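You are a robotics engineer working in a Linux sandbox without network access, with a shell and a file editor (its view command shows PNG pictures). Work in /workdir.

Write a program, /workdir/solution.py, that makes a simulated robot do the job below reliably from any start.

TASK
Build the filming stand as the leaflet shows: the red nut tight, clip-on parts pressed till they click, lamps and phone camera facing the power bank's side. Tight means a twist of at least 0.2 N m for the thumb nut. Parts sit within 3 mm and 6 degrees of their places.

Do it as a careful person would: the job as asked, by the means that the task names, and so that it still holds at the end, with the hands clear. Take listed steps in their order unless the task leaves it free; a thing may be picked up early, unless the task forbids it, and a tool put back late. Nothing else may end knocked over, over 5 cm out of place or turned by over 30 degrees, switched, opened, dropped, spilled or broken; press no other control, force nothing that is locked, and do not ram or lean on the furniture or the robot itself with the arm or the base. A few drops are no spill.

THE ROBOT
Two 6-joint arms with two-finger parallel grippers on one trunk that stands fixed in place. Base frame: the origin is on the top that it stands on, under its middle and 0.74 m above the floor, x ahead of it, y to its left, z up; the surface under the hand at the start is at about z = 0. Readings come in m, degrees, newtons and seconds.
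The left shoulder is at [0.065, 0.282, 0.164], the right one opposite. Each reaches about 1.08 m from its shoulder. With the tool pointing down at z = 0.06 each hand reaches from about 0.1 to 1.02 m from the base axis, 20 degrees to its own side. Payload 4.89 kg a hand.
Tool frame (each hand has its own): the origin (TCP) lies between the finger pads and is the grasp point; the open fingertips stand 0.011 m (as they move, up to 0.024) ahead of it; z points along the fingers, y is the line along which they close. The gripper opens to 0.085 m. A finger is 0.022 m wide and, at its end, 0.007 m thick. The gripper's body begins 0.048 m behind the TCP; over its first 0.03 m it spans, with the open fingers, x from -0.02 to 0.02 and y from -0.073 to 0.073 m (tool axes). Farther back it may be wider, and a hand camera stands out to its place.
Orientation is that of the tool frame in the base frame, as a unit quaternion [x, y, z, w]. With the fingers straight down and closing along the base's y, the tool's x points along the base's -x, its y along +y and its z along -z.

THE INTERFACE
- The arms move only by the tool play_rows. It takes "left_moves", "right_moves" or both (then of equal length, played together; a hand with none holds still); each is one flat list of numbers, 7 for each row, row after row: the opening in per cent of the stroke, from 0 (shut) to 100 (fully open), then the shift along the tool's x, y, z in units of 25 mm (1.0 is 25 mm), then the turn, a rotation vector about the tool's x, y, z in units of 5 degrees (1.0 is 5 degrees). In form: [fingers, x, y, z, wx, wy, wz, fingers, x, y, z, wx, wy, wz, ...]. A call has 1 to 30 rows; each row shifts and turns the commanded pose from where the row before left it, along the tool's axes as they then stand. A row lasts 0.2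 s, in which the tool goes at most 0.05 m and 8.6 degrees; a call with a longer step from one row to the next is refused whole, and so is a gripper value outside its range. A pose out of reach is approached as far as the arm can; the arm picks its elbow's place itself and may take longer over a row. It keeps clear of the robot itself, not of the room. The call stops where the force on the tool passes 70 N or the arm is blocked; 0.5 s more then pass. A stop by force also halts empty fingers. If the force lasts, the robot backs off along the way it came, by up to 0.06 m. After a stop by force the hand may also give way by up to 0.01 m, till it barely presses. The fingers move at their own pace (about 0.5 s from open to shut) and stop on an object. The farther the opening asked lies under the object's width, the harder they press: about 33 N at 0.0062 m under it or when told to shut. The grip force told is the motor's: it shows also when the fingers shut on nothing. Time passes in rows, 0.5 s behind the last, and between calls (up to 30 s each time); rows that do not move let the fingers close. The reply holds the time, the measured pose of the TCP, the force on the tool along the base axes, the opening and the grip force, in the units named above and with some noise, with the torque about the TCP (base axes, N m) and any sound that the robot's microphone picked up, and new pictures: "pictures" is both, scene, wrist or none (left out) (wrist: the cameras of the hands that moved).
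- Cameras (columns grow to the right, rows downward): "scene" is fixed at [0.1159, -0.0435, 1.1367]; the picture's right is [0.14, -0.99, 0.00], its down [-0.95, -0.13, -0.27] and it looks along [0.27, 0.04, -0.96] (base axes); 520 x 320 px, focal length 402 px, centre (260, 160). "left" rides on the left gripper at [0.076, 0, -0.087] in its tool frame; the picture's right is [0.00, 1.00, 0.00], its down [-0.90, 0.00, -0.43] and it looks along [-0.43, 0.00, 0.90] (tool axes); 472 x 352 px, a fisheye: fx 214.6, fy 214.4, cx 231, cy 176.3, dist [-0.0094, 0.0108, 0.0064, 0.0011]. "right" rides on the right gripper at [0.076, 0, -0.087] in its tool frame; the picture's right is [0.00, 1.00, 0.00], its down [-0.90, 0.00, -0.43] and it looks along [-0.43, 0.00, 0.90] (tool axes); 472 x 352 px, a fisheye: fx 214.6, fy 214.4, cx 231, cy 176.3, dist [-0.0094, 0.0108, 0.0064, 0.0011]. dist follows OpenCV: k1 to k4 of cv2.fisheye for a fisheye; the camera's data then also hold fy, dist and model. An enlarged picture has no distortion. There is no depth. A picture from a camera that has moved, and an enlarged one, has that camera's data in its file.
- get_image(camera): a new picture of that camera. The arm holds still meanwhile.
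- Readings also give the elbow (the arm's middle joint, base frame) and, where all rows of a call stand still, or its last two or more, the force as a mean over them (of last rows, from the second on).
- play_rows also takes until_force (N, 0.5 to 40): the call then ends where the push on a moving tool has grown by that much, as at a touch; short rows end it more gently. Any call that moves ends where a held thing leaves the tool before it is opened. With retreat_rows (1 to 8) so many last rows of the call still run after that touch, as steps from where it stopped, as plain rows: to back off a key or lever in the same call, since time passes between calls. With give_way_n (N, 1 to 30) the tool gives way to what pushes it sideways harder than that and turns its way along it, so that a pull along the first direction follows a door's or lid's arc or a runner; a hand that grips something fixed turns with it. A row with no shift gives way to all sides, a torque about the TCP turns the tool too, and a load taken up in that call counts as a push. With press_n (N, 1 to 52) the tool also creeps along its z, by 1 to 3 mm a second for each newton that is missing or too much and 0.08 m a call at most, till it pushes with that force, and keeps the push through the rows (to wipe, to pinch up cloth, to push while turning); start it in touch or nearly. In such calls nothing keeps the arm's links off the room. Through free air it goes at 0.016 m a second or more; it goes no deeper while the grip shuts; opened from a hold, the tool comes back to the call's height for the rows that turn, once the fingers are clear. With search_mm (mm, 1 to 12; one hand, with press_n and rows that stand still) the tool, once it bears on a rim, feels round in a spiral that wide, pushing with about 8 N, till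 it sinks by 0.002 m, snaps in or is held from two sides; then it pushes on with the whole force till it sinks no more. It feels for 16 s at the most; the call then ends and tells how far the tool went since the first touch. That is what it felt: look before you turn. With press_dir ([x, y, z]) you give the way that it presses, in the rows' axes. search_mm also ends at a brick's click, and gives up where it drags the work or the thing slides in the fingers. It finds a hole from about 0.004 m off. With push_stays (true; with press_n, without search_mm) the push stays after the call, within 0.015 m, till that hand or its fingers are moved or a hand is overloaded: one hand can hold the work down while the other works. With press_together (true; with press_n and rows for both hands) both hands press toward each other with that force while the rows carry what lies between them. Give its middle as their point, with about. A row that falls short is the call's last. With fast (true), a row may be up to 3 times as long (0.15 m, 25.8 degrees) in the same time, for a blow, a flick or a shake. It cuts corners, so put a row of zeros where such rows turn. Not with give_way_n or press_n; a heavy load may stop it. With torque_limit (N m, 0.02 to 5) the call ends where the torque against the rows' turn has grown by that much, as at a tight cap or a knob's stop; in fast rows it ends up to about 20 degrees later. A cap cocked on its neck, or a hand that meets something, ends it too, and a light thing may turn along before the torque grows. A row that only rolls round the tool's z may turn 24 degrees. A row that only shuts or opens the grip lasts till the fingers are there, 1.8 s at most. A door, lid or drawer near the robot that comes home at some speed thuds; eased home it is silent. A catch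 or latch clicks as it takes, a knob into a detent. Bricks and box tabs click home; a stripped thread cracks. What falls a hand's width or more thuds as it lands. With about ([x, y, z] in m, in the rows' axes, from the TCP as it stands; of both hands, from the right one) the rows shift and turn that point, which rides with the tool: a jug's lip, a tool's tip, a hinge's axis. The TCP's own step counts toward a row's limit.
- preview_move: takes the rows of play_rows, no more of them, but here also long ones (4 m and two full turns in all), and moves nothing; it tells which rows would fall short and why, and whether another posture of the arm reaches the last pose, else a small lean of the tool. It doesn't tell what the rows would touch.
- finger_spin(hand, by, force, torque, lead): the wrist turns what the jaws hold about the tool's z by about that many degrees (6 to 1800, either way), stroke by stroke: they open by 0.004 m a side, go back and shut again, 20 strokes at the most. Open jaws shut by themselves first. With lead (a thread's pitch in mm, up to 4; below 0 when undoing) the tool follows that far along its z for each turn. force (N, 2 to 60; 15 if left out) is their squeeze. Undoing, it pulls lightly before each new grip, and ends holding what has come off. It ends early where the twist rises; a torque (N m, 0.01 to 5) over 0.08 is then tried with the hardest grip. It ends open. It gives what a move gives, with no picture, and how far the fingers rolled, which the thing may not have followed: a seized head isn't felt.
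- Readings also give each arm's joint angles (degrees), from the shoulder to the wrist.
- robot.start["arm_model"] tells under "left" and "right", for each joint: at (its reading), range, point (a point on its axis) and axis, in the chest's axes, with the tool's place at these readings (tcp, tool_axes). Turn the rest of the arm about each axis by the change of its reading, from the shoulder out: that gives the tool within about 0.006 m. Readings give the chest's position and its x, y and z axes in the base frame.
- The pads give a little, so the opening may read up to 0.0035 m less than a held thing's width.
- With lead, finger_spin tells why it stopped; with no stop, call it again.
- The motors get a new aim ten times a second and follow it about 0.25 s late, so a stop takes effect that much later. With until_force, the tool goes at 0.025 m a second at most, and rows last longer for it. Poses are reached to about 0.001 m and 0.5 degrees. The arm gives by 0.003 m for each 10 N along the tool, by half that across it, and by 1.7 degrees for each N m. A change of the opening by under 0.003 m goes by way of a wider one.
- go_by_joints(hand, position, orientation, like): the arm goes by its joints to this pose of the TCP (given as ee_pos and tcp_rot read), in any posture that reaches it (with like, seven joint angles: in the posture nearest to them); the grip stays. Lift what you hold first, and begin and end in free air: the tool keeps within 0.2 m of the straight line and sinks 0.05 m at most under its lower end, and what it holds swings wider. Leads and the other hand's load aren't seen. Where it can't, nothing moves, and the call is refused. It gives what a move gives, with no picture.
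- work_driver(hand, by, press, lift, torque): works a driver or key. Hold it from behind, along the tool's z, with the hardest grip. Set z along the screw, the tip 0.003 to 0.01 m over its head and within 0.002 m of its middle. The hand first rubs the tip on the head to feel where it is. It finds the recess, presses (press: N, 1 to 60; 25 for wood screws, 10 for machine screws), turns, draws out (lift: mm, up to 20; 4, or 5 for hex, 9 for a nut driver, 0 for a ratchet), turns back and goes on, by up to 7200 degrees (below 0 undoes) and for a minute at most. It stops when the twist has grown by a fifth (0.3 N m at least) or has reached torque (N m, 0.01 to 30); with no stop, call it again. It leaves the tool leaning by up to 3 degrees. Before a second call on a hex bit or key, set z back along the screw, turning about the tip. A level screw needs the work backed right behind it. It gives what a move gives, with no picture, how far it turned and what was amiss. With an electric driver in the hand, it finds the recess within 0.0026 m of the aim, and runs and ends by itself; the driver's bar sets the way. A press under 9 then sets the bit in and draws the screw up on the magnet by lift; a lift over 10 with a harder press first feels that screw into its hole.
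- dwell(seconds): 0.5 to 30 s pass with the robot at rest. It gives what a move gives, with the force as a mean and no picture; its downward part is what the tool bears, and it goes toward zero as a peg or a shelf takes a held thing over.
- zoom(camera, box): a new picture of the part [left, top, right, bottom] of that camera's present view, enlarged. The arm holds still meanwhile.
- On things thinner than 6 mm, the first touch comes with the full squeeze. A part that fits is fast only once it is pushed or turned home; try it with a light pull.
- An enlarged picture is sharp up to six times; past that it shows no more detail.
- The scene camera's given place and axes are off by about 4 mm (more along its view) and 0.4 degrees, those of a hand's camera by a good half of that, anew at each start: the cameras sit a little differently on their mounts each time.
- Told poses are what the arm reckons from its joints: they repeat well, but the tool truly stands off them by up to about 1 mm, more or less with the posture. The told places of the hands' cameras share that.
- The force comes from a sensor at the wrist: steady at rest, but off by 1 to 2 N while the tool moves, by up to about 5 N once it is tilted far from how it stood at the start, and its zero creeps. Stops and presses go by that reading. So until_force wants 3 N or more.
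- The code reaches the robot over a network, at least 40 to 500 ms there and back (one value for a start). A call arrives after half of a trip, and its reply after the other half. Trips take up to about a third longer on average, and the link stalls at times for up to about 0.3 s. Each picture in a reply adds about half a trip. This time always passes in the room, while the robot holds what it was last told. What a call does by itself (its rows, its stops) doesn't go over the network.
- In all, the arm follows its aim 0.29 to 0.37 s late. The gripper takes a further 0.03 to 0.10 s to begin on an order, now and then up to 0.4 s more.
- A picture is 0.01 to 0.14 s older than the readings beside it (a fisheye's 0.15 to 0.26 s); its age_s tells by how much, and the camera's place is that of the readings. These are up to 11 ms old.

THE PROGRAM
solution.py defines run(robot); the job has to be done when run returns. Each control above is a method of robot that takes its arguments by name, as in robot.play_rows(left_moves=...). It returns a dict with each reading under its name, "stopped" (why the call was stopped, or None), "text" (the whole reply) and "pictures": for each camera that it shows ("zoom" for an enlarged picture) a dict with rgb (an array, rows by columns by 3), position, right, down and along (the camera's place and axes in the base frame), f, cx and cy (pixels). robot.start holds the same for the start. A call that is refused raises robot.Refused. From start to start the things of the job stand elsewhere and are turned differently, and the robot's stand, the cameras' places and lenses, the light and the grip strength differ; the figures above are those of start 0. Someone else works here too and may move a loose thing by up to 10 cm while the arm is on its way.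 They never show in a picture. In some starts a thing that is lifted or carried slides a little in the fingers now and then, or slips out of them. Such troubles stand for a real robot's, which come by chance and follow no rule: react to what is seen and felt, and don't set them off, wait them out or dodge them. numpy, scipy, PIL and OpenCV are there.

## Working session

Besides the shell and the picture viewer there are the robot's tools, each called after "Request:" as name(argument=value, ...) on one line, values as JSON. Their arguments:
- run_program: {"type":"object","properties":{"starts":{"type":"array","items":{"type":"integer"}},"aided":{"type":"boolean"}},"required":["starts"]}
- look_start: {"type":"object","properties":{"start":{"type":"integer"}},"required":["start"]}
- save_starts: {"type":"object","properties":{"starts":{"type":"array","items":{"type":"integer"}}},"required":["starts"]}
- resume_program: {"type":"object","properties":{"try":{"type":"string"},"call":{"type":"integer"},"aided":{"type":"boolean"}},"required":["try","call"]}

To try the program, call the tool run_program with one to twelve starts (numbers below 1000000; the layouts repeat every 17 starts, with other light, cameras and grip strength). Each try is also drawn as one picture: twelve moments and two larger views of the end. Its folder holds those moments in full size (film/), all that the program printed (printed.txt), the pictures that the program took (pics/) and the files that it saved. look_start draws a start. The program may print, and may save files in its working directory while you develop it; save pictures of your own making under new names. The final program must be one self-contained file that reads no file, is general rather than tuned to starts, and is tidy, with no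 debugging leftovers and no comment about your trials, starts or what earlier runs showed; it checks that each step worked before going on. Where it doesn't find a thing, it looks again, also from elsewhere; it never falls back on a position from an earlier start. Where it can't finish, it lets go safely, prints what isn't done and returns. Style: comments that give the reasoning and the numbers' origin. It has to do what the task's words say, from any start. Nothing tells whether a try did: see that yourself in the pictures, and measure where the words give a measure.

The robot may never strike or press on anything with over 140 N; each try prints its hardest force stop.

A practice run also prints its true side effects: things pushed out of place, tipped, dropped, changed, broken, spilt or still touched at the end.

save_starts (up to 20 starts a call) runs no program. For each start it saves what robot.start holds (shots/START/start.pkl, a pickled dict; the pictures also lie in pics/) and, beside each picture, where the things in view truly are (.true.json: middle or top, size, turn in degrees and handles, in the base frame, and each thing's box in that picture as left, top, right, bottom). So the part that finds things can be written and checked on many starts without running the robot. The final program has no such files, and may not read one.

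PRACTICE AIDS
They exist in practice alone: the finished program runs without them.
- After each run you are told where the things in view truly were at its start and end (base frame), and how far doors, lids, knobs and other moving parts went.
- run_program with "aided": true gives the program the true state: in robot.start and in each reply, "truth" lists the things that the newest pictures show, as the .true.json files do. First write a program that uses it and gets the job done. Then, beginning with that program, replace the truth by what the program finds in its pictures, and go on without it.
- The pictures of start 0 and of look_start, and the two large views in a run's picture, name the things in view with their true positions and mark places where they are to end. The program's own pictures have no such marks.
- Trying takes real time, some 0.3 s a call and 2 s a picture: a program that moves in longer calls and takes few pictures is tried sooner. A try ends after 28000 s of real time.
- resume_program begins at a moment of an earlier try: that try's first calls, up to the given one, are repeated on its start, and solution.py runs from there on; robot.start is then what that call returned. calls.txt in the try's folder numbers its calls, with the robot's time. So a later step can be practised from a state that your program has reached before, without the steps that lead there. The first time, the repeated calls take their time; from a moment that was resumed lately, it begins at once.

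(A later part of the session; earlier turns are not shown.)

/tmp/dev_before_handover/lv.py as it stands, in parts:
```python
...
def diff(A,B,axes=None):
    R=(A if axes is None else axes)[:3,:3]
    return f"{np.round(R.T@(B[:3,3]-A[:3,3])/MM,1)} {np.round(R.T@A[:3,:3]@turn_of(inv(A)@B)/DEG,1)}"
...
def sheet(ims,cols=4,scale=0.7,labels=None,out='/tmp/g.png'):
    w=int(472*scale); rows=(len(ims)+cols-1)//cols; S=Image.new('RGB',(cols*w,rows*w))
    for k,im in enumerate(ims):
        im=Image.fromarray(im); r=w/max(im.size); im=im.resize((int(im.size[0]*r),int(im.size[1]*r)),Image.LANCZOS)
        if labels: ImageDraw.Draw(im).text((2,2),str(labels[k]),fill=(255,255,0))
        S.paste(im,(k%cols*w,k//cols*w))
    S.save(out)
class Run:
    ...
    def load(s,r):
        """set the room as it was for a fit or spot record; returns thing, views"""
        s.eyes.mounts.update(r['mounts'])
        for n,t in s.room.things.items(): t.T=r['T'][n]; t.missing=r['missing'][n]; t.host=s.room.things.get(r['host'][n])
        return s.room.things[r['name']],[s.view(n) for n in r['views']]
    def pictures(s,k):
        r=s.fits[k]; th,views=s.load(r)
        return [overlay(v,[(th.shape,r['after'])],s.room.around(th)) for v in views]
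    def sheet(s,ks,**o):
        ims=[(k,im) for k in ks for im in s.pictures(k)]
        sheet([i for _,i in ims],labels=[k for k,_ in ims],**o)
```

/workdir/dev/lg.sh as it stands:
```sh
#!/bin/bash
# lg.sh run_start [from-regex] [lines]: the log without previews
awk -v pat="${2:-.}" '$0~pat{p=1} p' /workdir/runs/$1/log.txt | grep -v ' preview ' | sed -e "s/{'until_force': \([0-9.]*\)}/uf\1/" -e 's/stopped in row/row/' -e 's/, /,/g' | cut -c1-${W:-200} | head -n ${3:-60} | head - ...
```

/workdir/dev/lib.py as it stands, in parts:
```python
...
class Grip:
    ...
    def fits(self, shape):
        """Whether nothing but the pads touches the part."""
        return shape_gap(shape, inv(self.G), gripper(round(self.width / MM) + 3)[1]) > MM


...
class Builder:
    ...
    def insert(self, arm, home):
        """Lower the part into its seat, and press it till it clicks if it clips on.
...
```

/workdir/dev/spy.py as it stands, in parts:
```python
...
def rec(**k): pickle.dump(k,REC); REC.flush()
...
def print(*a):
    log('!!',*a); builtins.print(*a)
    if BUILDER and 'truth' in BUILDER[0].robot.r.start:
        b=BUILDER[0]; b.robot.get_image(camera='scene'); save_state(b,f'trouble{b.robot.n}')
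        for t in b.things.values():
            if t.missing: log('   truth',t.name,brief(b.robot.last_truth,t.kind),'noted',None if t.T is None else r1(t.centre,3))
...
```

```bash
cd /workdir; dev/lg.sh 027_start80 '== left lamp' 36; echo; dev/lg.sh 027_start77 '== microphone' 200 | grep -v 'uf3.5' | head -n 50
```

```text
== left lamp call 479 1949s clicks 3
  look35 left lamp: [0.7,1.4,-0.1] [0.0,0.0,-0.2] score 0.85 sup 0.80 seen 0.94 f1190
  picked left lamp right tilt 0/0 firm #491 w54.1 F[-0.1,-0.2,-0.4]
  look36 left lamp held: [-0.2,-0.0,-0.1] [-0.0,0.0,0.0] score 0.68 sup 0.61 seen 0.82 f735
  look37 left lamp held: [1.9,-0.1,-1.6] [0.1,0.6,-0.1] score 0.67 sup 0.65 seen 0.82 f735
  look38 bar+: [0.2,0.3,0.2] [-0.5,-0.0,-0.2] score 0.80 sup 0.77 seen 0.52 f1183
   #510 t941 r uf3.5 p[345.4,43.9,196.2] F[-0.4,0.4,-1.5] M[0.07,-0.01,0.01] w54.1  ['pop']
   #521 t960 r  p[345.3,44.2,192.6] F[1.2,0.4,4.0] M[0.01,0.25,0.01] w54.1  ['snap,snap']
   #522 t961 r  p[345.3,44.1,192.6] F[0.0,1.1,1.0] M[0.07,0.2,-0.11] w54.1  ['pop']
  inserted: off [0.2,0.5,-1.1] [0.3,0.2,-0.0]
  press column 525
   #540 t995 r  p[223.9,25.4,170.8] F[0.4,-0.7,-0.1] M[0.07,0.09,-0.01] w0.0  ['snap']
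  look39 left lamp: [0.1,-0.4,0.0] [-0.2,-0.0,-0.2] score 0.43 sup 0.28 seen 0.08 f607
  look40 left lamp: [-0.0,-1.1,-0.7] [0.5,-0.4,0.9] score 0.34 sup 0.25 seen 1.00 f755
!! Trying again: the left lamp isn't seen in its place.
   truth left lamp [([0.345,0.051,0.167],-175.0,'tilt',0,[0.134,0.2]),([0.193,-0.27,0.033],48.0,'tilt',0,[0.0,0.066])] noted [0.345,0.048,0.168]
  spot left lamp [[0.05,0.09],[0.59,0.63]] 3v True [0.345,0.052,0.167] yaw -176 lean 0 truth [([0.345,0.051,0.167],-175.0,'tilt',0,[0.134,0.2]),([0.193,-0.27,0.033],48.0,'tilt',0,[0.0,0.066])]
  spot left lamp [[0.03,0.05],[0.81,0.6]] 6v True [0.345,0.052,0.167] yaw -175 lean 0 truth [([0.345,0.051,0.167],-175.0,'tilt',0,[0.134,0.2]),([0.193,-0.27,0.033],48.0,'tilt',0,[0.0,0.066])]
  look41 left lamp: [-0.0,-0.2,0.1] [0.0,-0.0,-0.1] score 0.83 sup 0.83 seen 0.91 f1186
   #597 t1124 l  p[345.1,48.5,192.0] F[0.3,0.5,-0.2] M[-0.13,0.04,-0.02] w54.1  ['pop']
  picked left lamp left tilt 0/0 firm #598 w54.1 F[0.1,0.6,-0.3]
  look42 left lamp held: [-0.1,0.1,-0.1] [0.0,0.0,0.0] score 0.73 sup 0.66 seen 0.89 f741
  look43 left lamp held: [0.1,0.1,-0.7] [-0.1,0.0,-0.0] score 0.79 sup 0.73 seen 0.89 f741
  look44 bar+: [-6.2,8.1,0.3] [0.9,0.1,-1.8] score 0.22 sup 0.20 seen 0.58 f1162
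  look45 left lamp held: [0.0,-0.0,-0.1] [0.0,0.0,0.0] score 0.75 sup 0.68 seen 0.89 f735
  look46 left lamp held: [0.2,0.0,-0.6] [-0.1,-0.1,-0.0] score 0.78 sup 0.72 seen 0.89 f735
  look47 bar+: [6.1,-1.8,-0.1] [0.6,-0.1,0.3] score 0.34 sup 0.12 seen 0.57 f1099
  look48 left lamp held: [0.1,-0.0,-0.1] [0.0,0.0,-0.0] score 0.75 sup 0.69 seen 0.89 f735
  look49 left lamp held: [0.6,0.0,-0.2] [-0.1,0.8,0.0] score 0.78 sup 0.74 seen 0.87 f735
  look50 bar+: [-3.9,9.3,-0.4] [0.2,-0.0,-0.1] score 0.20 sup 0.10 seen 0.70 f1100
  look51 left lamp held: [-0.0,0.0,-0.1] [-0.0,0.0,-0.0] score 0.76 sup 0.72 seen 0.89 f734
  look52 left lamp held: [0.2,0.1,-0.4] [-0.1,0.1,-0.0] score 0.78 sup 0.73 seen 0.89 f734
  look53 bar+: [3.6,7.4,0.2] [0.5,-0.3,-1.4] score 0.17 sup 0.16 seen 0.47 f1121
!! Trying again: the left lamp and its place can't be made out.
   truth foot [([0.221,0.056,0.02],-174.0,'tilt',0,[0.0,0.04])] noted [0.221,0.056,0.02]
   #668 t1242 l  p[252.5,7.8,261.8] F[0.2,0.0,-1.5] M[-0.01,0.02,-0.05] w54.1  ['pop']

== microphone call 355 1543s clicks 2
  look26 microphone: [0.4,-1.0,0.1] [0.0,0.0,0.0] score 0.80 sup 0.75 seen 0.93 f1390
  picked microphone right tilt 0/0 firm #368 w15.9 F[0.5,-0.0,0.3]
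  look27 microphone held: [-0.2,-0.0,-0.0] [-0.0,0.0,-0.0] score 0.60 sup 0.55 seen 0.62 f948
  look28 microphone held: [0.9,0.1,-2.1] [-0.0,-0.3,0.0] score 0.76 sup 0.74 seen 0.61 f948
  look29 bar+: [0.3,-0.4,0.0] [-0.7,-0.2,0.1] score 0.85 sup 0.84 seen 0.46 f1202
   #392 t673 r  p[285.9,-91.5,200.8] F[-0.7,-0.6,3.6] M[-0.03,0.12,0.04] w15.9  ['snap']
  inserted: off [-0.8,-0.3,1.5] [-0.3,-0.1,-0.4]
  look30 microphone: [0.5,0.2,0.1] [0.4,-0.3,-0.0] score 0.75 sup 0.73 seen 0.81 f1410
== left lamp call 397 1629s clicks 3
  look31 left lamp: [0.1,1.3,0.0] [0.0,0.0,-0.4] score 0.85 sup 0.81 seen 0.92 f1190
  picked left lamp right tilt 0/0 firm #408 w54.0 F[-0.1,-0.3,2.6]
  look32 left lamp held: [-0.1,-0.0,-0.0] [0.0,0.0,0.0] score 0.68 sup 0.57 seen 0.81 f742
  look33 left lamp held: [0.8,-0.0,0.4] [0.0,1.7,-0.0] score 0.78 sup 0.73 seen 0.68 f742
  look34 bar+: [-0.3,1.0,0.2] [0.4,0.2,-0.1] score 0.80 sup 0.77 seen 0.54 f1169
   #439 t752 r  p[445.1,-2.3,193.5] F[1.5,0.6,3.4] M[0.04,0.16,0.02] w54.0  ['snap']
  inserted: off [-0.3,0.5,-0.4] [-0.0,0.1,-0.2]
  look35 left lamp: [0.1,-0.4,-0.3] [-0.3,-0.1,-0.3] score 0.83 sup 0.75 seen 0.84 f1190
== right lamp call 444 1733s clicks 4
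  look36 right lamp: [0.5,-0.4,0.3] [0.0,0.0,-1.4] score 0.91 sup 0.90 seen 0.88 f1186
  picked right lamp right tilt 0/0 firm #455 w54.0 F[0.8,-0.2,0.0]
  look37 right lamp held: [0.2,-0.0,-0.1] [-0.0,-0.0,-0.0] score 0.79 sup 0.78 seen 0.90 f736
  look38 right lamp held: [0.6,0.1,-0.9] [-0.1,-0.2,-0.2] score 0.87 sup 0.87 seen 0.90 f736
  look39 bar+: [-0.0,-0.9,0.2] [-0.2,-0.1,0.1] score 0.81 sup 0.79 seen 0.53 f1160
   #495 t853 r  p[224.1,-106.5,192.7] F[-0.1,-1.1,3.8] M[-0.05,0.14,0.0] w54.0  ['snap']
  inserted: off [-0.4,-0.3,-1.1] [-0.2,-0.1,-0.5]
  look40 right lamp: [-0.0,-0.3,-0.2] [0.2,0.2,-0.2] score 0.86 sup 0.84 seen 0.87 f1186
== windshield call 500 1875s clicks 5
  look41 windshield: [-0.1,0.3,0.1] [0.0,0.0,0.0] score 0.66 sup 0.59 seen 1.00 f1395
  picked windshield right tilt 0/0 firm #515 w31.4 F[0.5,0.1,-0.0]
  look42 windshield held: [-0.1,-0.0,-0.0] [-0.0,0.0,0.0] score 0.23 sup 0.22 seen 0.52 f1135
  look43 windshield held: [-1.8,0.0,-5.5] [-0.0,1.9,-0.0] score 0.60 sup 0.56 seen 0.38 f1135
  look44 bar+: [0.2,0.2,0.1] [0.0,0.0,-0.1] score 0.71 sup 0.73 seen 0.53 f1385
  look45 microphone: [-0.0,-0.1,0.0] [0.0,0.0,0.0] score 0.63 sup 0.64 seen 0.59 f1385
   #566 t968 r  p[284.7,-91.7,229.7] F[5.2,2.2,3.4] M[0.01,0.02,0.0] w31.4  ['snap']
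   #568 t972 r  p[284.4,-92.1,241.3] F[5.8,2.8,-3.5] M[0.05,-0.11,0.01] w31.4  ['pop']
   #597 t1020 r  p[281.2,-90.8,241.6] F[0.2,0.0,-0.6] M[-0.03,0.04,0.0] w31.4  ['pop']
   #635 t1084 r  p[282.3,-93.1,242.8] F[0.3,-0.0,-0.4] M[0.01,0.09,0.01] w31.4  ['pop']
   #650 t1113 r  p[285.4,-91.5,241.3] F[-0.1,-0.3,-0.0] M[0.04,0.05,0.02] w31.4  ['pop']
   #664 t1140 r  p[282.1,-92.0,241.2] F[0.6,-0.4,-0.5] M[0.1,0.12,0.03] w31.4  ['pop']
   #678 t1168 r  p[283.7,-89.6,241.7] F[0.4,-0.2,-0.4] M[0.0,0.1,0.0] w31.4  ['pop']
   #692 t1195 r  p[283.8,-93.9,241.7] F[0.4,0.0,-0.5] M[0.01,0.06,0.0] w31.4  ['pop']
   #706 t1222 r  p[284.9,-93.5,241.4] F[0.5,-0.2,-0.4] M[0.09,0.12,0.01] w31.4  ['pop']
   #717 t1245 r  p[281.3,-91.5,240.0] F[0.6,-0.3,-0.5] M[0.04,0.1,-0.01] w31.4  ['pop']
   #732 t1272 r  p[285.4,-90.2,241.5] F[0.2,-0.6,-0.2] M[0.09,0.14,0.02] w31.4  ['pop']
   #748 t1303 r  p[280.7,-93.9,241.5] F[0.8,-0.4,-0.4] M[0.06,0.14,0.01] w31.4  ['pop']
   #763 t1331 r  p[282.3,-89.4,241.7] F[0.5,-0.4,-0.5] M[0.05,0.1,0.02] w31.4  ['pop']
   #777 t1359 r  p[284.4,-95.0,241.8] F[0.8,0.0,-0.7] M[0.08,0.12,0.01] w31.4  ['pop']
  inserted: off [0.7,-0.7,54.2] [-0.0,-0.2,-0.2]
!! Trying again: the windshield stopped 16 mm short of its seat.
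```

```bash
cd /workdir; cat dev/lv.py | head -c 3000; python3 - <<'E' | head -c 9000
import sys,pickle; sys.path.insert(0,'dev')
import numpy as np
def dump(run,a,b):
  f=open(f'runs/{run}/rec.pkl','rb')
  while True:
    try: r=pickle.load(f)
    except EOFError: break
    if r['kind']=='move' and a<=r['n']<=b:
        print(r['n'],r['hand'][0],round(r['t'],1),np.round(np.array(r['pos'])*1000,1),np.round(r['F'],1),np.round(r['M'],2),round(r['w']*1000,1),r['stopped'] and r['stopped'][:20],r['heard'] or '',len(r['rows'] or [])//7)
dump('027_start77',515,572)
E
```

```text
"""Offline access to a run's records: R=Run('runs/022_start1'); R.view(n), R.fit(k), R.sheet(ks)"""
import sys,pickle,glob; sys.path.insert(0,'/workdir/dev')
from lib import *
import lib as L, fake, grid
from PIL import Image, ImageDraw
def diff(A,B,axes=None):
    R=(A if axes is None else axes)[:3,:3]
    return f"{np.round(R.T@(B[:3,3]-A[:3,3])/MM,1)} {np.round(R.T@A[:3,:3]@turn_of(inv(A)@B)/DEG,1)}"
def overlay(view,items,others=()):
    im=(255*(view.rgb/255.)**0.6).astype('uint8')
    for shape,T in items:
        t=Trace(view,shape,T,others,0.001)
        for p,o in zip(t.pixels,t.outline):
            x,y=np.rint(p).astype(int); im[y:y+2,x:x+2]=(255,0,0) if o else (0,200,255)
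    return im
def sheet(ims,cols=4,scale=0.7,labels=None,out='/tmp/g.png'):
    w=int(472*scale); rows=(len(ims)+cols-1)//cols; S=Image.new('RGB',(cols*w,rows*w))
    for k,im in enumerate(ims):
        im=Image.fromarray(im); r=w/max(im.size); im=im.resize((int(im.size[0]*r),int(im.size[1]*r)),Image.LANCZOS)
        if labels: ImageDraw.Draw(im).text((2,2),str(labels[k]),fill=(255,255,0))
        S.paste(im,(k%cols*w,k//cols*w))
    S.save(out)
class Run:
    def __init__(s,d):
        d=d if '/' in d else glob.glob(f'/workdir/runs/{d}')[0]
        s.d=d; s.recs=[]; f=open(d+'/rec.pkl','rb')
        while True:
            try: s.recs.append(pickle.load(f))
            except Exception: break
        s.of=lambda kind:[r for r in s.recs if r['kind']==kind]
        s.start=s.of('start')[-1]['start']; robot=fake.Fake(0,L); robot.start=s.start
        s.room=Room(robot); s.scout=Scout(s.room); s.eyes=s.scout.eyes; s.views={r['n']:r for r in s.of('view')}; s.fits=s.of('fit'); s.spots=s.of('spot'); s.cache={}
        files=sorted(glob.glob(d+'/pics/*_zoom.png'),key=lambda p:int(p.split('/')[-1].split('_')[0]))
        s.files=dict(zip(sorted(s.views),files[len(files)-len(s.views):] if len(files)>len(s.views)+1 else files))
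    def view(s,n):
        v=s.views[n]; T=v.get('told',v.get('T'))
        for h,a in s.room.arms.items(): a.read(v['arms'][h])
        if n not in s.cache:
            rgb=np.array(Image.open(s.files[n]).convert('RGB'))
            w=s.cache[n]=View(dict(rgb=rgb,position=T[:3,3],right=T[:3,0],down=T[:3,1],along=T[:3,2],f=v['f'],cx=v['centre'][0]+.5,cy=v['centre'][1]+.5),v['T'] if 'T' in v else T@s.eyes.mounts[v['camera']],s.eyes.screens()); w.camera=v['camera']; w.n=n; w.truth=v['truth']
        return s.cache[n]
    def load(s,r):
        """set the room as it was for a fit or spot record; returns thing, views"""
        s.eyes.mounts.update(r['mounts'])
        for n,t in s.room.things.items(): t.T=r['T'][n]; t.missing=r['missing'][n]; t.host=s.room.things.get(r['host'][n])
        return s.room.things[r['name']],[s.view(n) for n in r['views']]
    def pictures(s,k):
        r=s.fits[k]; th,views=s.load(r)
        return [overlay(v,[(th.shape,r['after'])],s.room.around(th)) for v in views]
    def sheet(s,ks,**o):
        ims=[(k,im) for k in ks for515 r 885.1 [168.2 -10.2  32.1] [ 0.5  0.1 -0. ] [-0.01  0.14  0.03] 31.4 None  1
516 r 887.6 [167.9 -10.2  61.3] [ 0.8 -0.  -0.3] [0.01 0.13 0.  ] 31.4 None  8
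517 r 888.6 [167.9 -10.2  61.3] [ 0.8  0.  -0.5] [-0.01  0.13 -0.01] 31.4 None  1
519 r 896.5 [307.7 -81.7 268.8] [ 0.5  0.1 -0.4] [-0.03  0.09  0.03] 31.4 None  30
520 r 897.5 [307.8 -81.8 268.7] [ 0.4  0.2 -0.3] [-0.04  0.07  0.02] 31.4 None  1
521 r 899.0 [308.9 -79.9 268. ] [ 0.5 -0.2 -0.4] [0.03 0.09 0.02] 31.4 None  3
525 r 902.1 [283.5 -91.9 261.9] [ 0.6  0.4 -0.3] [-0.06  0.12  0.01] 31.4 None  4
526 r 903.2 [283.6 -91.9 261.9] [ 0.5  0.3 -0.2] [-0.03  0.09  0.  ] 31.4 None  1
527 r 904.8 [284.6 -92.  243.1] [3.3 2.  1.9] [ 0.06 -0.01  0.04] 31.4 None  4
528 r 905.9 [284.6 -92.  242.9] [3.5 2.3 1.4] [ 0.03 -0.01  0.03] 31.4 None  1
529 r 907.5 [284.7 -91.9 242.5] [3.7 1.6 1.8] [ 0.04 -0.01  0.03] 31.4 None  4
530 r 909.2 [283.9 -92.3 242. ] [5.  2.9 2. ] [ 0.1  -0.07  0.02] 31.4 None  4
531 r 910.8 [283.8 -92.1 242. ] [4.8 1.6 1.3] [ 0.08 -0.07  0.02] 31.4 None  4
532 r 912.2 [283.8 -92.1 241.8] [5.2 1.9 0.9] [ 0.08 -0.04  0.01] 31.4 None  3
533 r 913.7 [283.8 -92.1 241.7] [5.3 1.9 0.6] [ 0.09 -0.06  0.02] 31.4 None  3
534 r 915.2 [283.8 -92.4 241.2] [ 5.5  2.4 -0.3] [ 0.07 -0.07  0.02] 31.4 stopped in row 4 (ri  18
535 r 916.7 [283.9 -92.3 241.4] [ 5.9  2.5 -0.3] [ 0.1  -0.13  0.  ] 31.4 None  3
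536 r 918.3 [283.8 -92.3 241.5] [5.8 2.3 0.1] [ 0.1  -0.07  0.  ] 31.4 None  4
537 r 919.9 [283.8 -92.3 241.3] [5.4 2.1 1.6] [ 0.08 -0.08  0.  ] 31.4 None  4
538 r 921.6 [283.8 -92.3 241.1] [5.4 2.4 1.7] [ 0.05 -0.06  0.  ] 31.4 None  4
539 r 923.2 [283.9 -92.  240.3] [5.4 2.2 3.5] [ 0.06 -0.09  0.01] 31.4 None  4
540 r 924.8 [283.9 -92.  240.1] [5.8 2.4 1.6] [ 0.04 -0.04  0.01] 31.4 None  4
541 r 926.5 [283.8 -92.3 239.5] [5.5 2.2 3.6] [ 0.06 -0.04  0.03] 31.4 None  4
542 r 928.1 [283.8 -92.3 239. ] [5.7 2.4 2.3] [ 0.04 -0.04  0.02] 31.4 None  4
543 r 929.9 [283.8 -92.3 238.5] [5.5 2.5 0.1] [ 0.02 -0.01  0.02] 31.4 stopped in row 5 (ri  18
544 r 931.3 [283.9 -92.3 238.7] [ 6.   2.8 -0. ] [ 0.04 -0.1   0.02] 31.4 None  3
545 r 933.0 [283.9 -92.3 238.7] [5.7 2.5 1.3] [ 0.06 -0.07  0.02] 31.4 None  4
546 r 934.6 [283.9 -92.3 238.6] [5.7 2.5 1.6] [ 0.05 -0.04  0.03] 31.4 None  4
547 r 936.3 [283.9 -92.3 238.4] [5.5 2.5 1.4] [ 0.05 -0.07  0.02] 31.4 None  4
548 r 938.3 [283.8 -92.2 238.2] [5.1 2.3 3.8] [ 0.06 -0.03  0.03] 31.4 None  4
549 r 940.0 [283.8 -92.2 237.8] [5.3 2.3 2.8] [ 0.08 -0.06  0.03] 31.4 None  4
550 r 941.7 [283.8 -92.2 237.4] [5.  2.2 3.9] [ 0.05 -0.03  0.02] 31.4 None  4
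551 r 943.3 [283.9 -92.2 237. ] [5.1 2.  3.8] [ 0.06 -0.02  0.01] 31.4 None  4
552 r 945.0 [284.  -92.2 236.7] [5.2 2.1 3.8] [0.02 0.   0.02] 31.4 None  4
553 r 946.7 [284.  -92.2 236.3] [5.  2.2 3.8] [-0.01  0.01  0.01] 31.4 None  4
554 r 948.3 [283.8 -91.9 235.7] [5.1 2.2 3.8] [-0.02  0.04  0.02] 31.4 None  4
555 r 950.0 [283.9 -91.8 235.3] [5.1 2.2 3.8] [-0.01  0.05  0.01] 31.4 None  4
556 r 951.7 [283.9 -92.  235.1] [5.1 2.2 3.8] [-0.05  0.05  0.01] 31.4 None  4
557 r 953.4 [284.1 -91.8 234.3] [4.7 1.7 5.7] [-0.05  0.06  0.  ] 31.4 None  4
558 r 955.0 [284.2 -91.7 233.8] [5.1 2.1 3.7] [-0.02  0.11  0.02] 31.4 None  4
559 r 956.7 [284.4 -91.8 233.4] [4.9 2.1 3.8] [-0.04  0.05  0.01] 31.4 None  4
560 r 958.3 [284.4 -91.8 233. ] [4.8 1.9 3.7] [-0.05  0.09  0.02] 31.4 None  4
561 r 960.0 [284.3 -91.7 232.5] [4.8 1.9 3.6] [-0.04  0.08  0.02] 31.4 None  4
562 r 961.8 [284.4 -91.7 232. ] [4.8 1.7 3.6] [-0.01  0.04  0.02] 31.4 None  4
563 r 963.4 [284.3 -91.8 231.2] [4.5 1.3 5.5] [-0.02  0.05  0.01] 31.4 None  4
564 r 965.0 [284.4 -91.7 230.8] [5.  1.6 4. ] [0.01 0.09 0.03] 31.4 None  4
565 r 966.7 [284.4 -91.9 230.4] [5.4 2.3 3.2] [0.06 0.04 0.01] 31.4 None  4
566 r 968.3 [284.7 -91.7 229.7] [5.2 2.2 3.4] [0.01 0.02 0.  ] 31.4 None snap 4
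567 r 969.8 [284.8 -91.7 229.3] [6.2 2.5 1.6] [0.04 0.06 0.01] 31.4 None  3
568 r 972.0 [284.4 -92.1 241.3] [ 5.8  2.8 -3.5] [ 0.05 -0.11  0.01] 31.4 None pop 7
569 r 973.5 [283.2 -91.7 241.4] [ 8.2  0.4 -1.7] [ 0.   -0.24  0.03] 31.4 None  3
570 r 974.9 [283.1 -91.6 241.7] [ 7.6  0.1 -0.6] [-0.01 -0.2   0.01] 31.4 None  3
571 r 976.9 [282.8 -91.5 241.1] [ 3.4 -0.9 -0.2] [-0.04 -0.06  0.  ] 31.4 stopped in row 6 (ri  18
572 r 978.3 [282.8 -91.5 241.2] [ 3.4 -1.  -0.2] [-0.04 -0.04  0.  ] 31.4 None  3
```

```bash
cd /workdir; export OMP_NUM_THREADS=1 OPENBLAS_NUM_THREADS=1; timeout 200 python3 - <<'E' | head -c 3000
import sys; sys.path.insert(0,'dev')
from lv import *
R=Run('027_start77'); print(len(R.fits))
ims=[];lab=[]
for k in (42,43,45,46,47,50):
    if k<len(R.fits):
        r=R.fits[k]; print(k,r['name'],diff(r['before'],r['after'],r['axes']))
        for im in R.pictures(k)[-1:]: ims.append(im); lab.append(f'77/{k}')
R=Run('027_start78')
for k in (44,45,39): ims+=R.pictures(k)[-1:]; lab.append(f'78/{k}')
R=Run('027_start80')
for k in (39,40): 
    for im in R.pictures(k): ims.append(im); lab.append(f'80/{k}')
sheet(ims,4,0.75,lab)
E
```

```text
52
42 windshield [-0.1 -0.  -0. ] [-0.  0.  0.]
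43 windshield [-1.8  0.  -5.5] [-0.   1.9 -0. ]
45 microphone [-0.  -0.1  0. ] [0. 0. 0.]
46 windshield [-0.  0. -0.] [-0. -0. -0.]
47 windshield [-0.   0.1 -2. ] [-0.   2.5 -0. ]
50 windshield [-0.1 -0.  -0. ] [ 0. -0.  0.]
```

View /tmp/g.png

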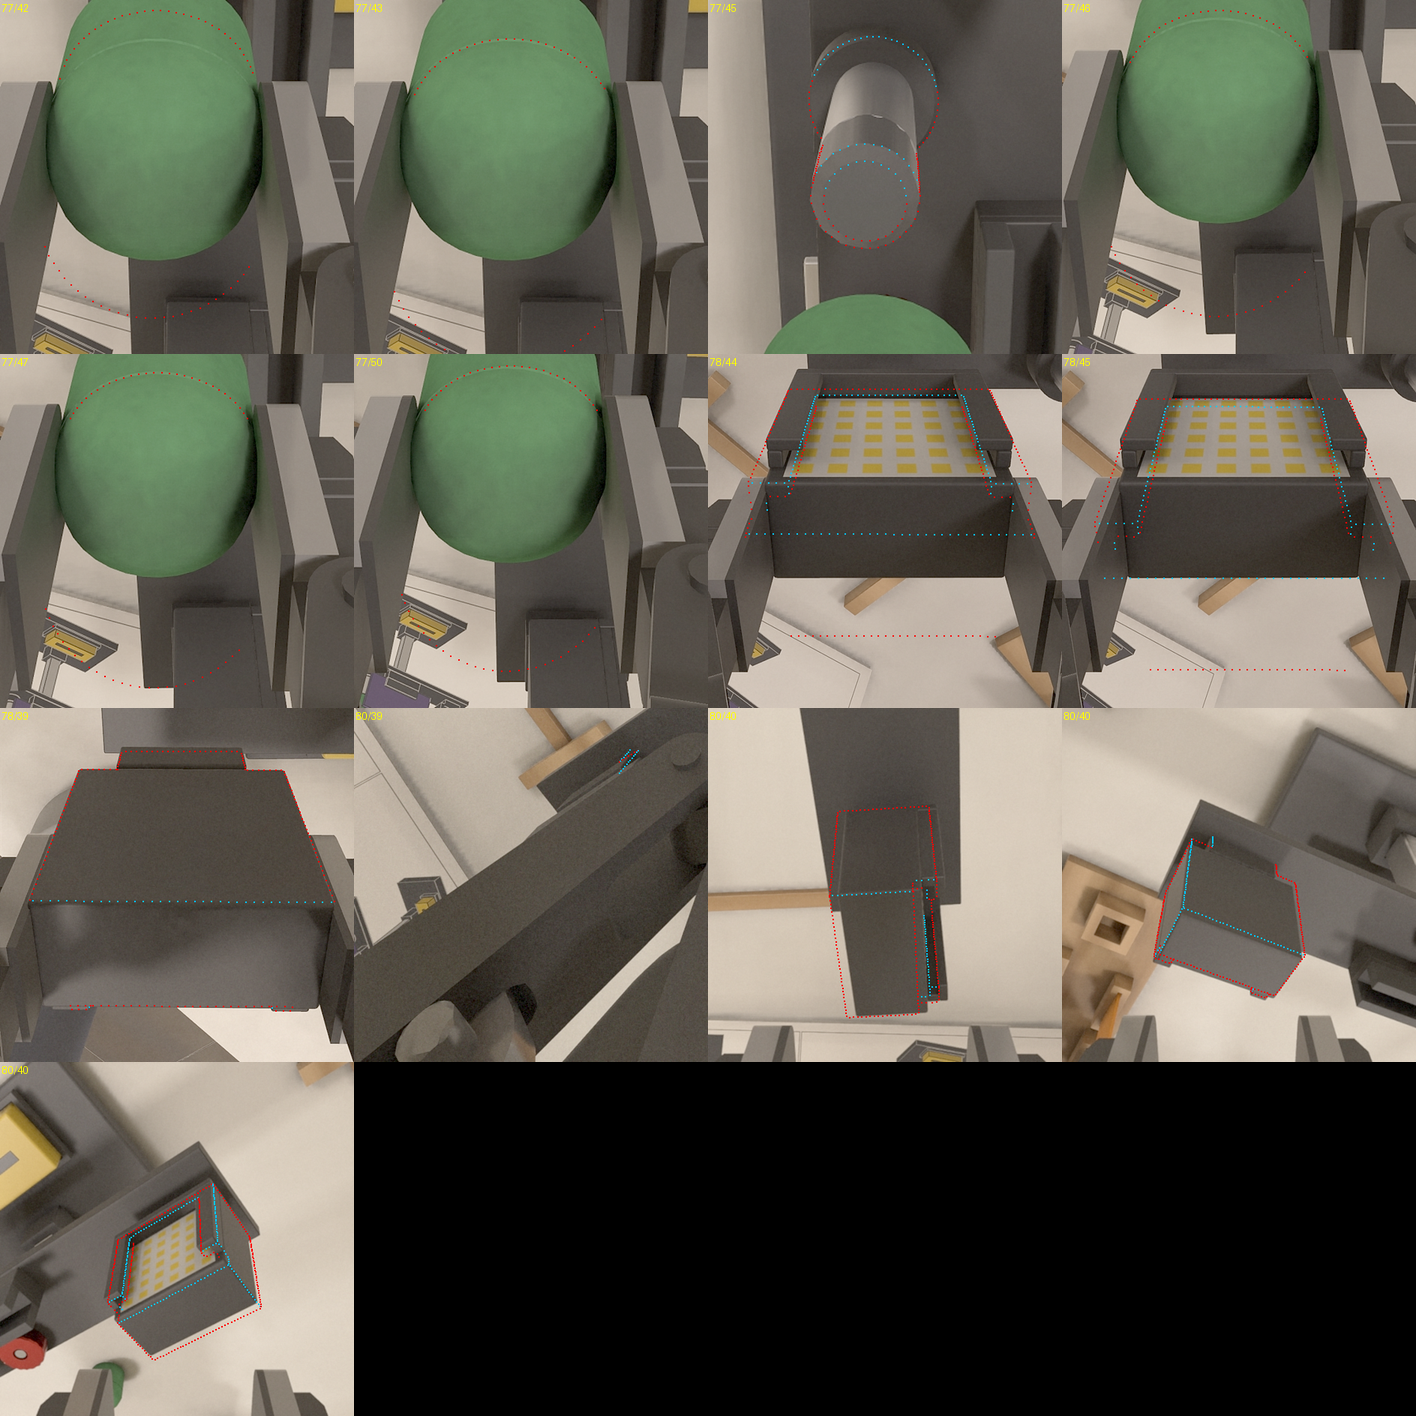

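```bash
cd /workdir; cat dev/p3_view.py; sed -n 1,75p dev/p7_eyes.py
```

```text
# ----------------------------------------------------------------------------
# Pictures, and fitting a shape's edges to them
# ----------------------------------------------------------------------------

def camera_pose(picture):
    axes = np.array([picture["right"], picture["down"], picture["along"]]).T
    return pose(picture["position"], Rotation.from_matrix(axes).as_rotvec())


class View:
    """One enlarged (hence undistorted) picture with its camera."""

    def __init__(self, picture, T, screens):
        self.rgb, self.T, self.eye = picture["rgb"], T, T[:3, 3]
        self.f = picture["f"]
        self.centre = np.array([picture["cx"], picture["cy"]]) - 0.5
        self.size = np.array(self.rgb.shape[1::-1])
        # (shape, pose) pairs of the robot that may stand in the way
        self.screens, self.known = screens, {}
        # The gamma lifts the creases of the near-black parts out of the grain.
        self.soft = cv2.GaussianBlur((self.rgb.astype(np.float32) / 255) ** 0.6, (0, 0), 0.8)

    def project(self, points):
        local = apply(inv(self.T), points)
        return local[..., :2] / np.maximum(local[..., 2:], 1e-3) * self.f + self.centre

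    def inside(self, pixels, border=2):
        return ((pixels > border) & (pixels < self.size - 1 - border)).all(-1)

    def shows(self, centres, reach):
        """Whether things of this reach about these centres are at least partly in the picture."""
        depth = (centres - self.eye) @ self.T[:3, 2]
        return self.inside(self.project(centres), -0.7 * reach * self.f / np.maximum(depth, 0.05)[..., None]) & (depth > 0.03)

    def blocked(self, points, others=()):
        """Which points the robot or the other things hide."""
        return hidden(self.eye, points, self.screens + list(others), 1.0 * MM)

    def rays(self):
        """For every third pixel, the point at a depth of 1 m."""
        columns, rows = np.meshgrid(*[np.arange(1, n, 3) for n in self.size])
        return apply(self.T, np.dstack([(np.dstack([columns, rows]) - self.centre) / self.f, np.ones(rows.shape)]))

    def depths(self, things, margin):
        """For each of the rays, the depth at which it meets any of these things, grown by the margin."""
        depths = np.full(self.rays.shape[:2], np.inf, np.float32)
        for shape, T in things:
            key = shape, T.tobytes(), margin
                near = in_line(self.eye, self.rays, shape, T, margin)
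                self.known[key] = near, shape.first_hit(apply(inv(T), self.eye), apply(inv(T), self.rays[near]), -margin)[0]
            near, depth = self.known[key]
            depths[near] = np.minimum(depths[near], depth)
        return depths

    def enlarged(self, coarse):
        return np.repeat(np.repeat(np.pad(coarse, (0, 1), "edge"), 3, 0), 3, 1)[:self.size[1], :self.size[0]]

    def backdrop(self, others):
        """A picture of the depth beyond which the robot or these things hide all; 0 round its rim."""
        depths = np.minimum(self.depths(self.screens, 4 * MM), self.depths(others, 0.0))
        return np.pad(self.enlarged(depths)[1:-1, 1:-1], 1)

    def open_table(self, others=()):
        """A picture that is True where the table is seen, away from the robot and these things."""
        rays = self.rays - self.eye
        x, y, _ = (self.eye + rays * self.eye[2] / np.maximum(-rays[..., 2:], 0.05)).transpose(2, 0, 1)
        free = np.isinf(self.depths(self.screens + list(others), 4 * MM))
        return self.enlarged(free & (x > -0.02) & (x < 0.85) & (abs(y) < 0.63))

    def creases(self):
        """For each direction, a picture of how surely (0 to 255) a sharp edge runs that way near a pixel."""
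        down, right = np.gradient(self.soft, axis=(0, 1))
        steepest, maps = np.sqrt((down ** 2 + right ** 2).sum(2)), []
        sharp = np.maximum(steepest - cv2.blur(steepest, (7, 7)), 0)
        for angle in np.arange(BINS) * np.pi / BINS:
            across = np.linalg.norm(down * np.cos(angle) - right * np.sin(angle), axis=2) / (steepest + 1e-9)
            merit = cv2.GaussianBlur((sharp / (sharp + FAIR_EDGE / 2) * across ** 4).astype(np.float32), (0, 0), 1)
            maps.append(cv2.GaussianBlur(cv2.dilate(merit, np.ones((3, 3))), (0, 0), 1))
        return (255 * np.minimum(2 * np.array(maps), 1)).astype(np.uint8)

    def tints(self):
        """For each tint, a picture of how surely (0 to 255) a pixel has it.

        Exposure and colour cast change from picture to picture, so colours are
        taken relative to the pale table, the brighter half of what is seen of it."""
        rgb = cv2.GaussianBlur(self.rgb.astype(np.float32), (0, 0), 0.8)
        free = self.open_table()
        table = (rgb[free] if free.mean() > 0.05 else rgb.reshape(-1, 3))[::7]
        table = np.median(table[table.min(1) >= np.median(table.min(1))], axis=0)
        level = np.log(rgb / (table + 1) + 0.06)
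        red, green, blue = level.transpose(2, 0, 1)
        chroma = (red - blue) + 1j * (2 * green - red - blue)
        strength = np.abs(chroma)
        # Shadows reach down to 0.6 of the table's brightness, the dark parts up to 0.45.
        dim = ramp(level.max(2), -0.45, -0.72)
        tints = {name: ramp(strength, *span) * ramp(np.abs(np.angle(chroma / np.exp(1j * hue * DEG))) / DEG, 2 * wide, wide)
                 for name, (hue, wide, span) in HUES.items()}
        tints["dark"] = dim * ramp(strength, 0.38, 0.22)
        tints["ink"] = np.maximum(dim, ramp(strength, 0.15, 0.3))
        tints.update(pale=1 - tints["ink"], bright=1 - tints["dark"], glass=1 - tints["purple"])
        # Bare metal mirrors the table; only its fine edges give it away.
        slope = np.hypot(*np.gradient(self.soft.mean(2)))
        slope = ramp(slope - cv2.blur(slope, (9, 9)), 0.001, 0.005)
        slope[cv2.dilate(cv2.erode(tints["ink"], np.ones((5, 5))), np.ones((11, 11))) > 0.6] = 0
        tints["metal"] = ramp(cv2.GaussianBlur(slope, (0, 0), 0.005 * self.f / self.eye[2]), 0, 0.2)
        return {name: (255 * value).astype(np.uint8) for name, value in tints.items()}


# Hue (degrees), its spread, and the strengths over which a colour comes to count,
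# in the plane of log(R/B) and log(G^2/RB)
HUES = {"red": (-37, 12, (0.35, 0.7)), "orange": (11, 7, (0.7, 0.95)), "wood": (7, 10, (0.22, 0.38)),
        "yellow": (33, 8, (0.35, 0.65)), "green": (95, 20, (0.25, 0.5)), "blue": (188, 15, (0.12, 0.25)),
        "purple": (252, 18, (0.18, 0.36))}


def ramp(value, none, full):
    return np.clip((value - none) / (full - none), 0, 1)


def in_line(eye, points, shape, T, margin):
    """Which of the lines from the eye through the points pass near a shape."""
    to = apply(T, shape.centre) - eye
    return to @ to - (unit(points - eye) @ to) ** 2 < (shape.reach + 2 * margin) ** 2


def hidden(eye, points, things, margin):
    """Which points lie behind any of these (shape, pose) pairs, grown by the margin."""
    behind = np.zeros(len(points), bool)
    for shape, T in things:
        near = ~behind & in_line(eye, points, shape, T, margin)
        if near.any():
            behind[near] = shape.hides(apply(inv(T), eye), apply(inv(T), points[near]), -margin)
    return behind


def sample(image, pixels):
    """Bilinear values of an image at an array of pixel places."""
    flat_pixels = np.clip(pixels.reshape(-1, 2), -10, 4000).astype(np.float32)
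    count = len(flat_pixels)
    padded = np.zeros((count // 512 + 1, 512, 2), np.float32)
    padded.reshape(-1, 2)[:count] = flat_pixels
    values = cv2.remap(image, padded, None, cv2.INTER_LINEAR, borderMode=cv2.BORDER_REPLICATE)
    return values.reshape(-1, *image.shape[2:])[:count].reshape(*pixels.shape[:-1], *image.shape[2:])


class Trace:
    """A shape's visible edge points in one view, and how strong an edge the
    picture shows at each distance across them."""

    def __init__(self, view, shape, T, others, span):
        self.view = view
        local, tangent, outline = shape.edges(apply(inv(T), view.eye))
        points = apply(T, local)
        pixels = view.project(points)
        along = view.project(points + MM * tangent @ T[:3, :3].T) - pixels
        self.scale = view.f / np.linalg.norm(apply(T, shape.centre) - view.eye)  # pixels per m
        length = np.linalg.norm(along, axis=1) / (self.scale * MM)
        keep = view.inside(pixels) & (length > 0.3)
        self.framed = int(keep.sum())
        keep[keep] = ~view.blocked(points[keep], others)
        self.local, self.points, self.pixels = local[keep], points[keep], pixels[keep]
        self.outline = outline[keep]
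        along = unit(along[keep])
        self.normal = along[:, ::-1] * (1, -1)
        # Foreshortened edges and creases say less than outlines seen square on.
        self.weight = np.minimum(length[keep], 1) * np.where(self.outline, 1.0, 0.5)
        self.radius = int(np.clip(span * self.scale, 3, 90)) + 1
        across = np.arange(-self.radius - 1, self.radius + 2)[None, :, None] * self.normal[:, None]
        run = min(2.0, 0.6 * MM * self.scale)
        profile = sum(sample(view.soft, (self.pixels + k * run * along)[:, None] + across)
                      for k in (-1, 0, 1)) / 3
        self.slope = np.linalg.norm(profile[:, 2:] - profile[:, :-2], axis=2) / 2

    def pull(self, motions):
        """Pixels across each edge for a unit of each motion (6-vectors: shift, turn about the origin)."""
        columns = [self.view.project(self.points + 1e-4 * (m[:3] + np.cross(m[3:], self.points))) - self.pixels
                   for m in motions]
        return np.stack([(c * self.normal).sum(1) / 1e-4 for c in columns], axis=1)

    def merit(self):
        """0 to 1 at each distance: a clear edge counts no more than a fair one, and
        only near the crest of its slope, so that a soft shadow counts little."""
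        floor = np.median(self.slope, axis=1, keepdims=True) if self.radius > 8 else 0.0
        crest = cv2.dilate(self.slope, np.ones((1, 5), np.uint8))
        rise = np.maximum(self.slope - floor, 0)
        return rise / (rise + FAIR_EDGE) * (self.slope / (crest + 1e-9)) ** 2

    def nearest(self, width):
        """The distance to the most likely edge about each point, and its merit."""
        s = self.slope
        crest = np.zeros(s.shape, bool)
        crest[:, 1:-1] = (s[:, 1:-1] >= s[:, :-2]) & (s[:, 1:-1] > s[:, 2:])
        offsets = np.arange(-self.radius, self.radius + 1)
        k = np.clip((crest * np.sqrt(s) * np.exp(-0.5 * (offsets / width) ** 2)).argmax(1), 1, len(offsets) - 2)
        rows = np.arange(len(s))
        a, b, c = s[rows, k - 1], s[rows, k], s[rows, k + 1]
        shift = np.clip(0.5 * (a - c) / np.minimum(a - 2 * b + c, -1e-9), -0.5, 0.5)
        return offsets[k] + shift, crest[rows, k] * b ** 2 / (b ** 2 + FAIR_EDGE ** 2)


# The grain's slope is about 0.004 of full scale a pixel, a faint crease's 0.015.
FAIR_EDGE = 0.012


def freedoms(axes, **spans):
    """Motions along (x, y, z) and about (rx, ry, rz) the axes of a pose, each
    with how far it is searched."""
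    motions = []
    for name in spans:
        axis = axes[:3, "xyz".index(name[-1])]
        motions.append([*axis, 0, 0, 0] if len(name) == 1 else [*np.cross(axes[:3, 3], axis), *axis])
    return np.array(motions), np.array(list(spans.values()), float)


def nudge(T, motion, pivot):
    """T after a motion, taken as a true turn about the pivot."""
    shift = motion[:3] + np.cross(motion[3:], pivot)
    return pose(pivot + shift, motion[3:]) @ pose(-pivot) @ T


class Fit:
    """The pose at which a shape's edges lie on those of the pictures.

    The first three freedoms are searched on a grid, then all are refined by
    robust least squares. score is the share of the outline that lies on an edge;
    support the same for just those edges that fix the first or else the second
    freedom (a bar that is off lengthwise still has its long edges right); seen
    the share of the shape's edge points that were in plain view."""

    def __init__(self, shape, T, views, free, others=(), searched=3):
        self.shape, self.T, self.views, self.others = shape, T, views, others
        self.motions, self.spans = free
        self.gone = np.zeros(len(self.spans))
        corners = apply(T, list(itertools.product(*zip(shape.low, shape.high))))
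        # How far a unit of each motion moves the shape's farthest corner
        self.lever = np.array([np.linalg.norm(m[:3] + np.cross(m[3:], corners), axis=1).max()
                               for m in self.motions])
        self.score = self.support = self.seen = 0.0
        self.traces = []
        spans = self.spans[:searched]
        while (spans * self.lever[:searched]).max(initial=0) > 1.2 * MM:
            spans = self._search(spans)
        for width in (1.2, 0.8, 0.5, 0.4):
            self._refine(width * MM)

    def _trace(self, span):
        traces = [Trace(view, self.shape, self.T, self.others, span) for view in self.views]
        self.traces = [t for t in traces if len(t.points) > 5]
        return self.traces

    def _step(self, amounts):
        self.gone += amounts
        self.T = nudge(self.T, amounts @ self.motions, apply(self.T, self.shape.centre))

    def _search(self, spans):
        count = len(spans)
        lengths = spans * self.lever[:count]
        cell = max(lengths.max() / 7, 0.4 * MM)
        axes = [np.linspace(-s, s, 2 * int(np.ceil(n / cell)) + 1) for s, n in zip(spans, lengths)]
        grid = np.stack(np.meshgrid(*axes), -1).reshape(-1, count)
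        total = -0.02 * (((grid + self.gone[:count]) / self.spans[:count]) ** 2).mean(1)
        traces = self._trace(np.linalg.norm(lengths))
        for trace in traces:
            blur = max(0.6 * cell * trace.scale, 0.7)
            merit = cv2.dilate(trace.merit(), np.ones((1, 2 * int(blur * 0.7) + 1), np.uint8))
            merit = cv2.GaussianBlur(merit, (2 * int(2 * blur) + 1, 1), 0.6 * blur)
            rows = np.arange(0, len(merit), len(merit) // 250 + 1)
            at = np.rint(grid @ trace.pull(self.motions[:count])[rows].T).astype(int) + trace.radius
            hits = merit[rows, np.clip(at, 0, 2 * trace.radius)]
            total += hits @ trace.weight[rows] / trace.weight[rows].sum() / len(traces)
        self._step(np.pad(grid[total.argmax()], (0, len(self.spans) - count)))
        return np.minimum(spans, 2.0 * cell / self.lever[:count])

    def _refine(self, width):
        # The spans serve as a weak prior, which holds what the pictures can't tell.
        stiff = np.diag(1 / self.spans ** 2)
        rows, gaps, weights, widths = [], [], [], []
        for trace in self._trace(3 * width):
            tolerance = max(width * trace.scale, 0.9)
            trace.gap, trace.sure = trace.nearest(tolerance)
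            rows.append(trace.pull(self.motions) / trace.scale)
            gaps.append(trace.gap / trace.scale)
            weights.append(trace.sure * trace.weight)
            widths.append(np.full(len(trace.gap), tolerance / trace.scale))
        if not rows:
            self.score = self.support = self.seen = 0.0
            return
        J, gap, weight, width = (np.concatenate(c) for c in (rows, gaps, weights, widths))
        step = np.zeros(len(self.spans))
        for _ in range(4):
            # Neighbouring points share their errors, so each counts as good to 3 widths only.
            w = weight / (1 + ((gap - J @ step) / width) ** 2) ** 2 / (3 * width) ** 2
            normal = J.T @ (w[:, None] * J) + stiff
            step = np.linalg.solve(normal, J.T @ (w * gap) - stiff @ self.gone)
        self._step(step)
        self.doubt = np.sqrt(np.diag(np.linalg.inv(normal)))
        full = np.concatenate([t.weight for t in self.traces])
        on_edge = weight * np.exp(-0.5 * ((gap - J @ step) / width) ** 2)
        self.score = float(on_edge.sum() / full.sum())
        self.support = float((on_edge @ J[:, :2] ** 2 / (full @ J[:, :2] ** 2)).min())
        self.seen = max(len(t.points) / len(self.shape.edges(apply(inv(self.T), t.view.eye))[0])
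                        for t in self.traces)


# ----------------------------------------------------------------------------
# Taking pictures
# ----------------------------------------------------------------------------

class Eyes:
    """The two hand cameras. mounts holds each one's true pose in its told frame."""

    def __init__(self, room):
        self.room, self.robot = room, room.robot
        self.lenses = self.robot.start["pictures"]
        self.mounts = {hand: np.eye(4) for hand in HANDS}
        self.in_tool = {hand: inv(arm.T) @ camera_pose(self.lenses[hand]) for hand, arm in room.arms.items()}

    def screens(self):
        """The robot's own parts, as shapes that may hide something."""
        screens = list(POST)
        for arm in self.room.arms.values():
            screens.append((gripper(round(min(arm.opening, STROKE) / MM))[0], arm.T))
            screens.append((Shape([disc(0, 0, 76, 0, 25, "dark")]), flat(*arm.linkage.base[:2])))
            _, ends, radii = arm.linkage.forward(arm.q)
            for (a, b), radius in zip(ends, radii / MM + 4):
                z = unit(b - a)
                turn = unit(np.cross((0, 0, 1), z) + (1e-9, 0, 0)) * np.arccos(np.clip(z[2], -1, 1))
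                length = np.linalg.norm(b - a) / MM
                # The last link ends at the gripper; its end must not swallow the hand's camera.
                beyond = 0 if np.linalg.norm(b - arm.T[:3, 3]) < 0.16 else radius
                screens.append((Shape([disc(0, 0, radius, -0.5 * radius, length + beyond, "dark")]), pose(a, turn)))
        return screens

    def take(self, camera, window):
        picture = self.robot.zoom(camera=camera, box=[int(round(v)) for v in window])["pictures"]["zoom"]
        # The told places of tool and camera drift apart by up to 1 mm with the posture.
        # What counts is where things are from the tool, so the camera's is taken from that.
        tool = apply(camera_pose(picture), inv(self.in_tool[camera])[:3, 3])
        told = moved(camera_pose(picture), self.room.arms[camera].T[:3, 3] - tool)
        return View(picture, told @ self.mounts[camera], self.screens())

    def raw_pixels(self, camera, points):
        """Where points lie in a camera's whole picture; the fisheyes are
        equidistant to within 1 per cent, which is enough to frame a part."""
        lens = self.lenses[camera]
        local = apply(inv(self.room.arms[camera].T @ self.in_tool[camera]), points)
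        angle = np.arctan2(np.hypot(local[:, :1], local[:, 1:2]), local[:, 2:])
        return unit(local[:, :2]) * angle * lens["f"] + (lens["cx"], lens["cy"])

    def close_up(self, camera, points, border=6):
        """An enlarged picture that frames the points."""
        size = np.array(self.lenses[camera]["rgb"].shape[1::-1])
        pixels = self.raw_pixels(camera, np.asarray(points))
        low, high = np.clip(pixels.min(0) - border, 0, size), np.clip(pixels.max(0) + border, 0, size)
        # Past six times there is no more detail; past 50 degrees a flat picture is too stretched.
        half = np.clip((high - low) / 2, size.min() / 10, 130)
        middle = np.clip((low + high) / 2, half, size - half)
        return self.take(camera, [*(middle - half), *(middle + half)])

    def calibrate(self, arm):
        """Find the camera's true place, some 2 mm off the told one, by the pale strip that
        it sees on the side of each open fingertip; False if these can't be made out."""
        y = arm.opening / MM / 2
        strips = Shape([box(10.9, 11, *sorted((way * (y + 1.87), way * (y + 6.92))), -26.9, 7.1, "pale", 0)
                        for way in (-1, 1)], spacing=1.0)
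        views = [self.close_up(arm.hand, apply(arm.T, [low, high]), 22) for low, high in zip(strips.lo, strips.hi)]
        for view in views:
            view.screens = []
        # The rubber's edges beside the strips can be mistaken for theirs, so several distances are tried.
        ray = unit(arm.T[:3, 3] - views[0].eye)
        free = freedoms(arm.T, x=0.005, y=0.006, z=0.004, rx=0.01, ry=0.01, rz=0.01)
        fit = max((Fit(strips, moved(arm.T, d * MM * ray), views, free) for d in range(-8, 9, 4)), key=lambda f: f.score)
        if fit.score < 0.8:
            return False
        seen = inv(views[0].T) @ fit.T
        self.mounts[arm.hand] = self.mounts[arm.hand] @ inv(views[0].T) @ arm.T @ inv(seen)
        return True
```

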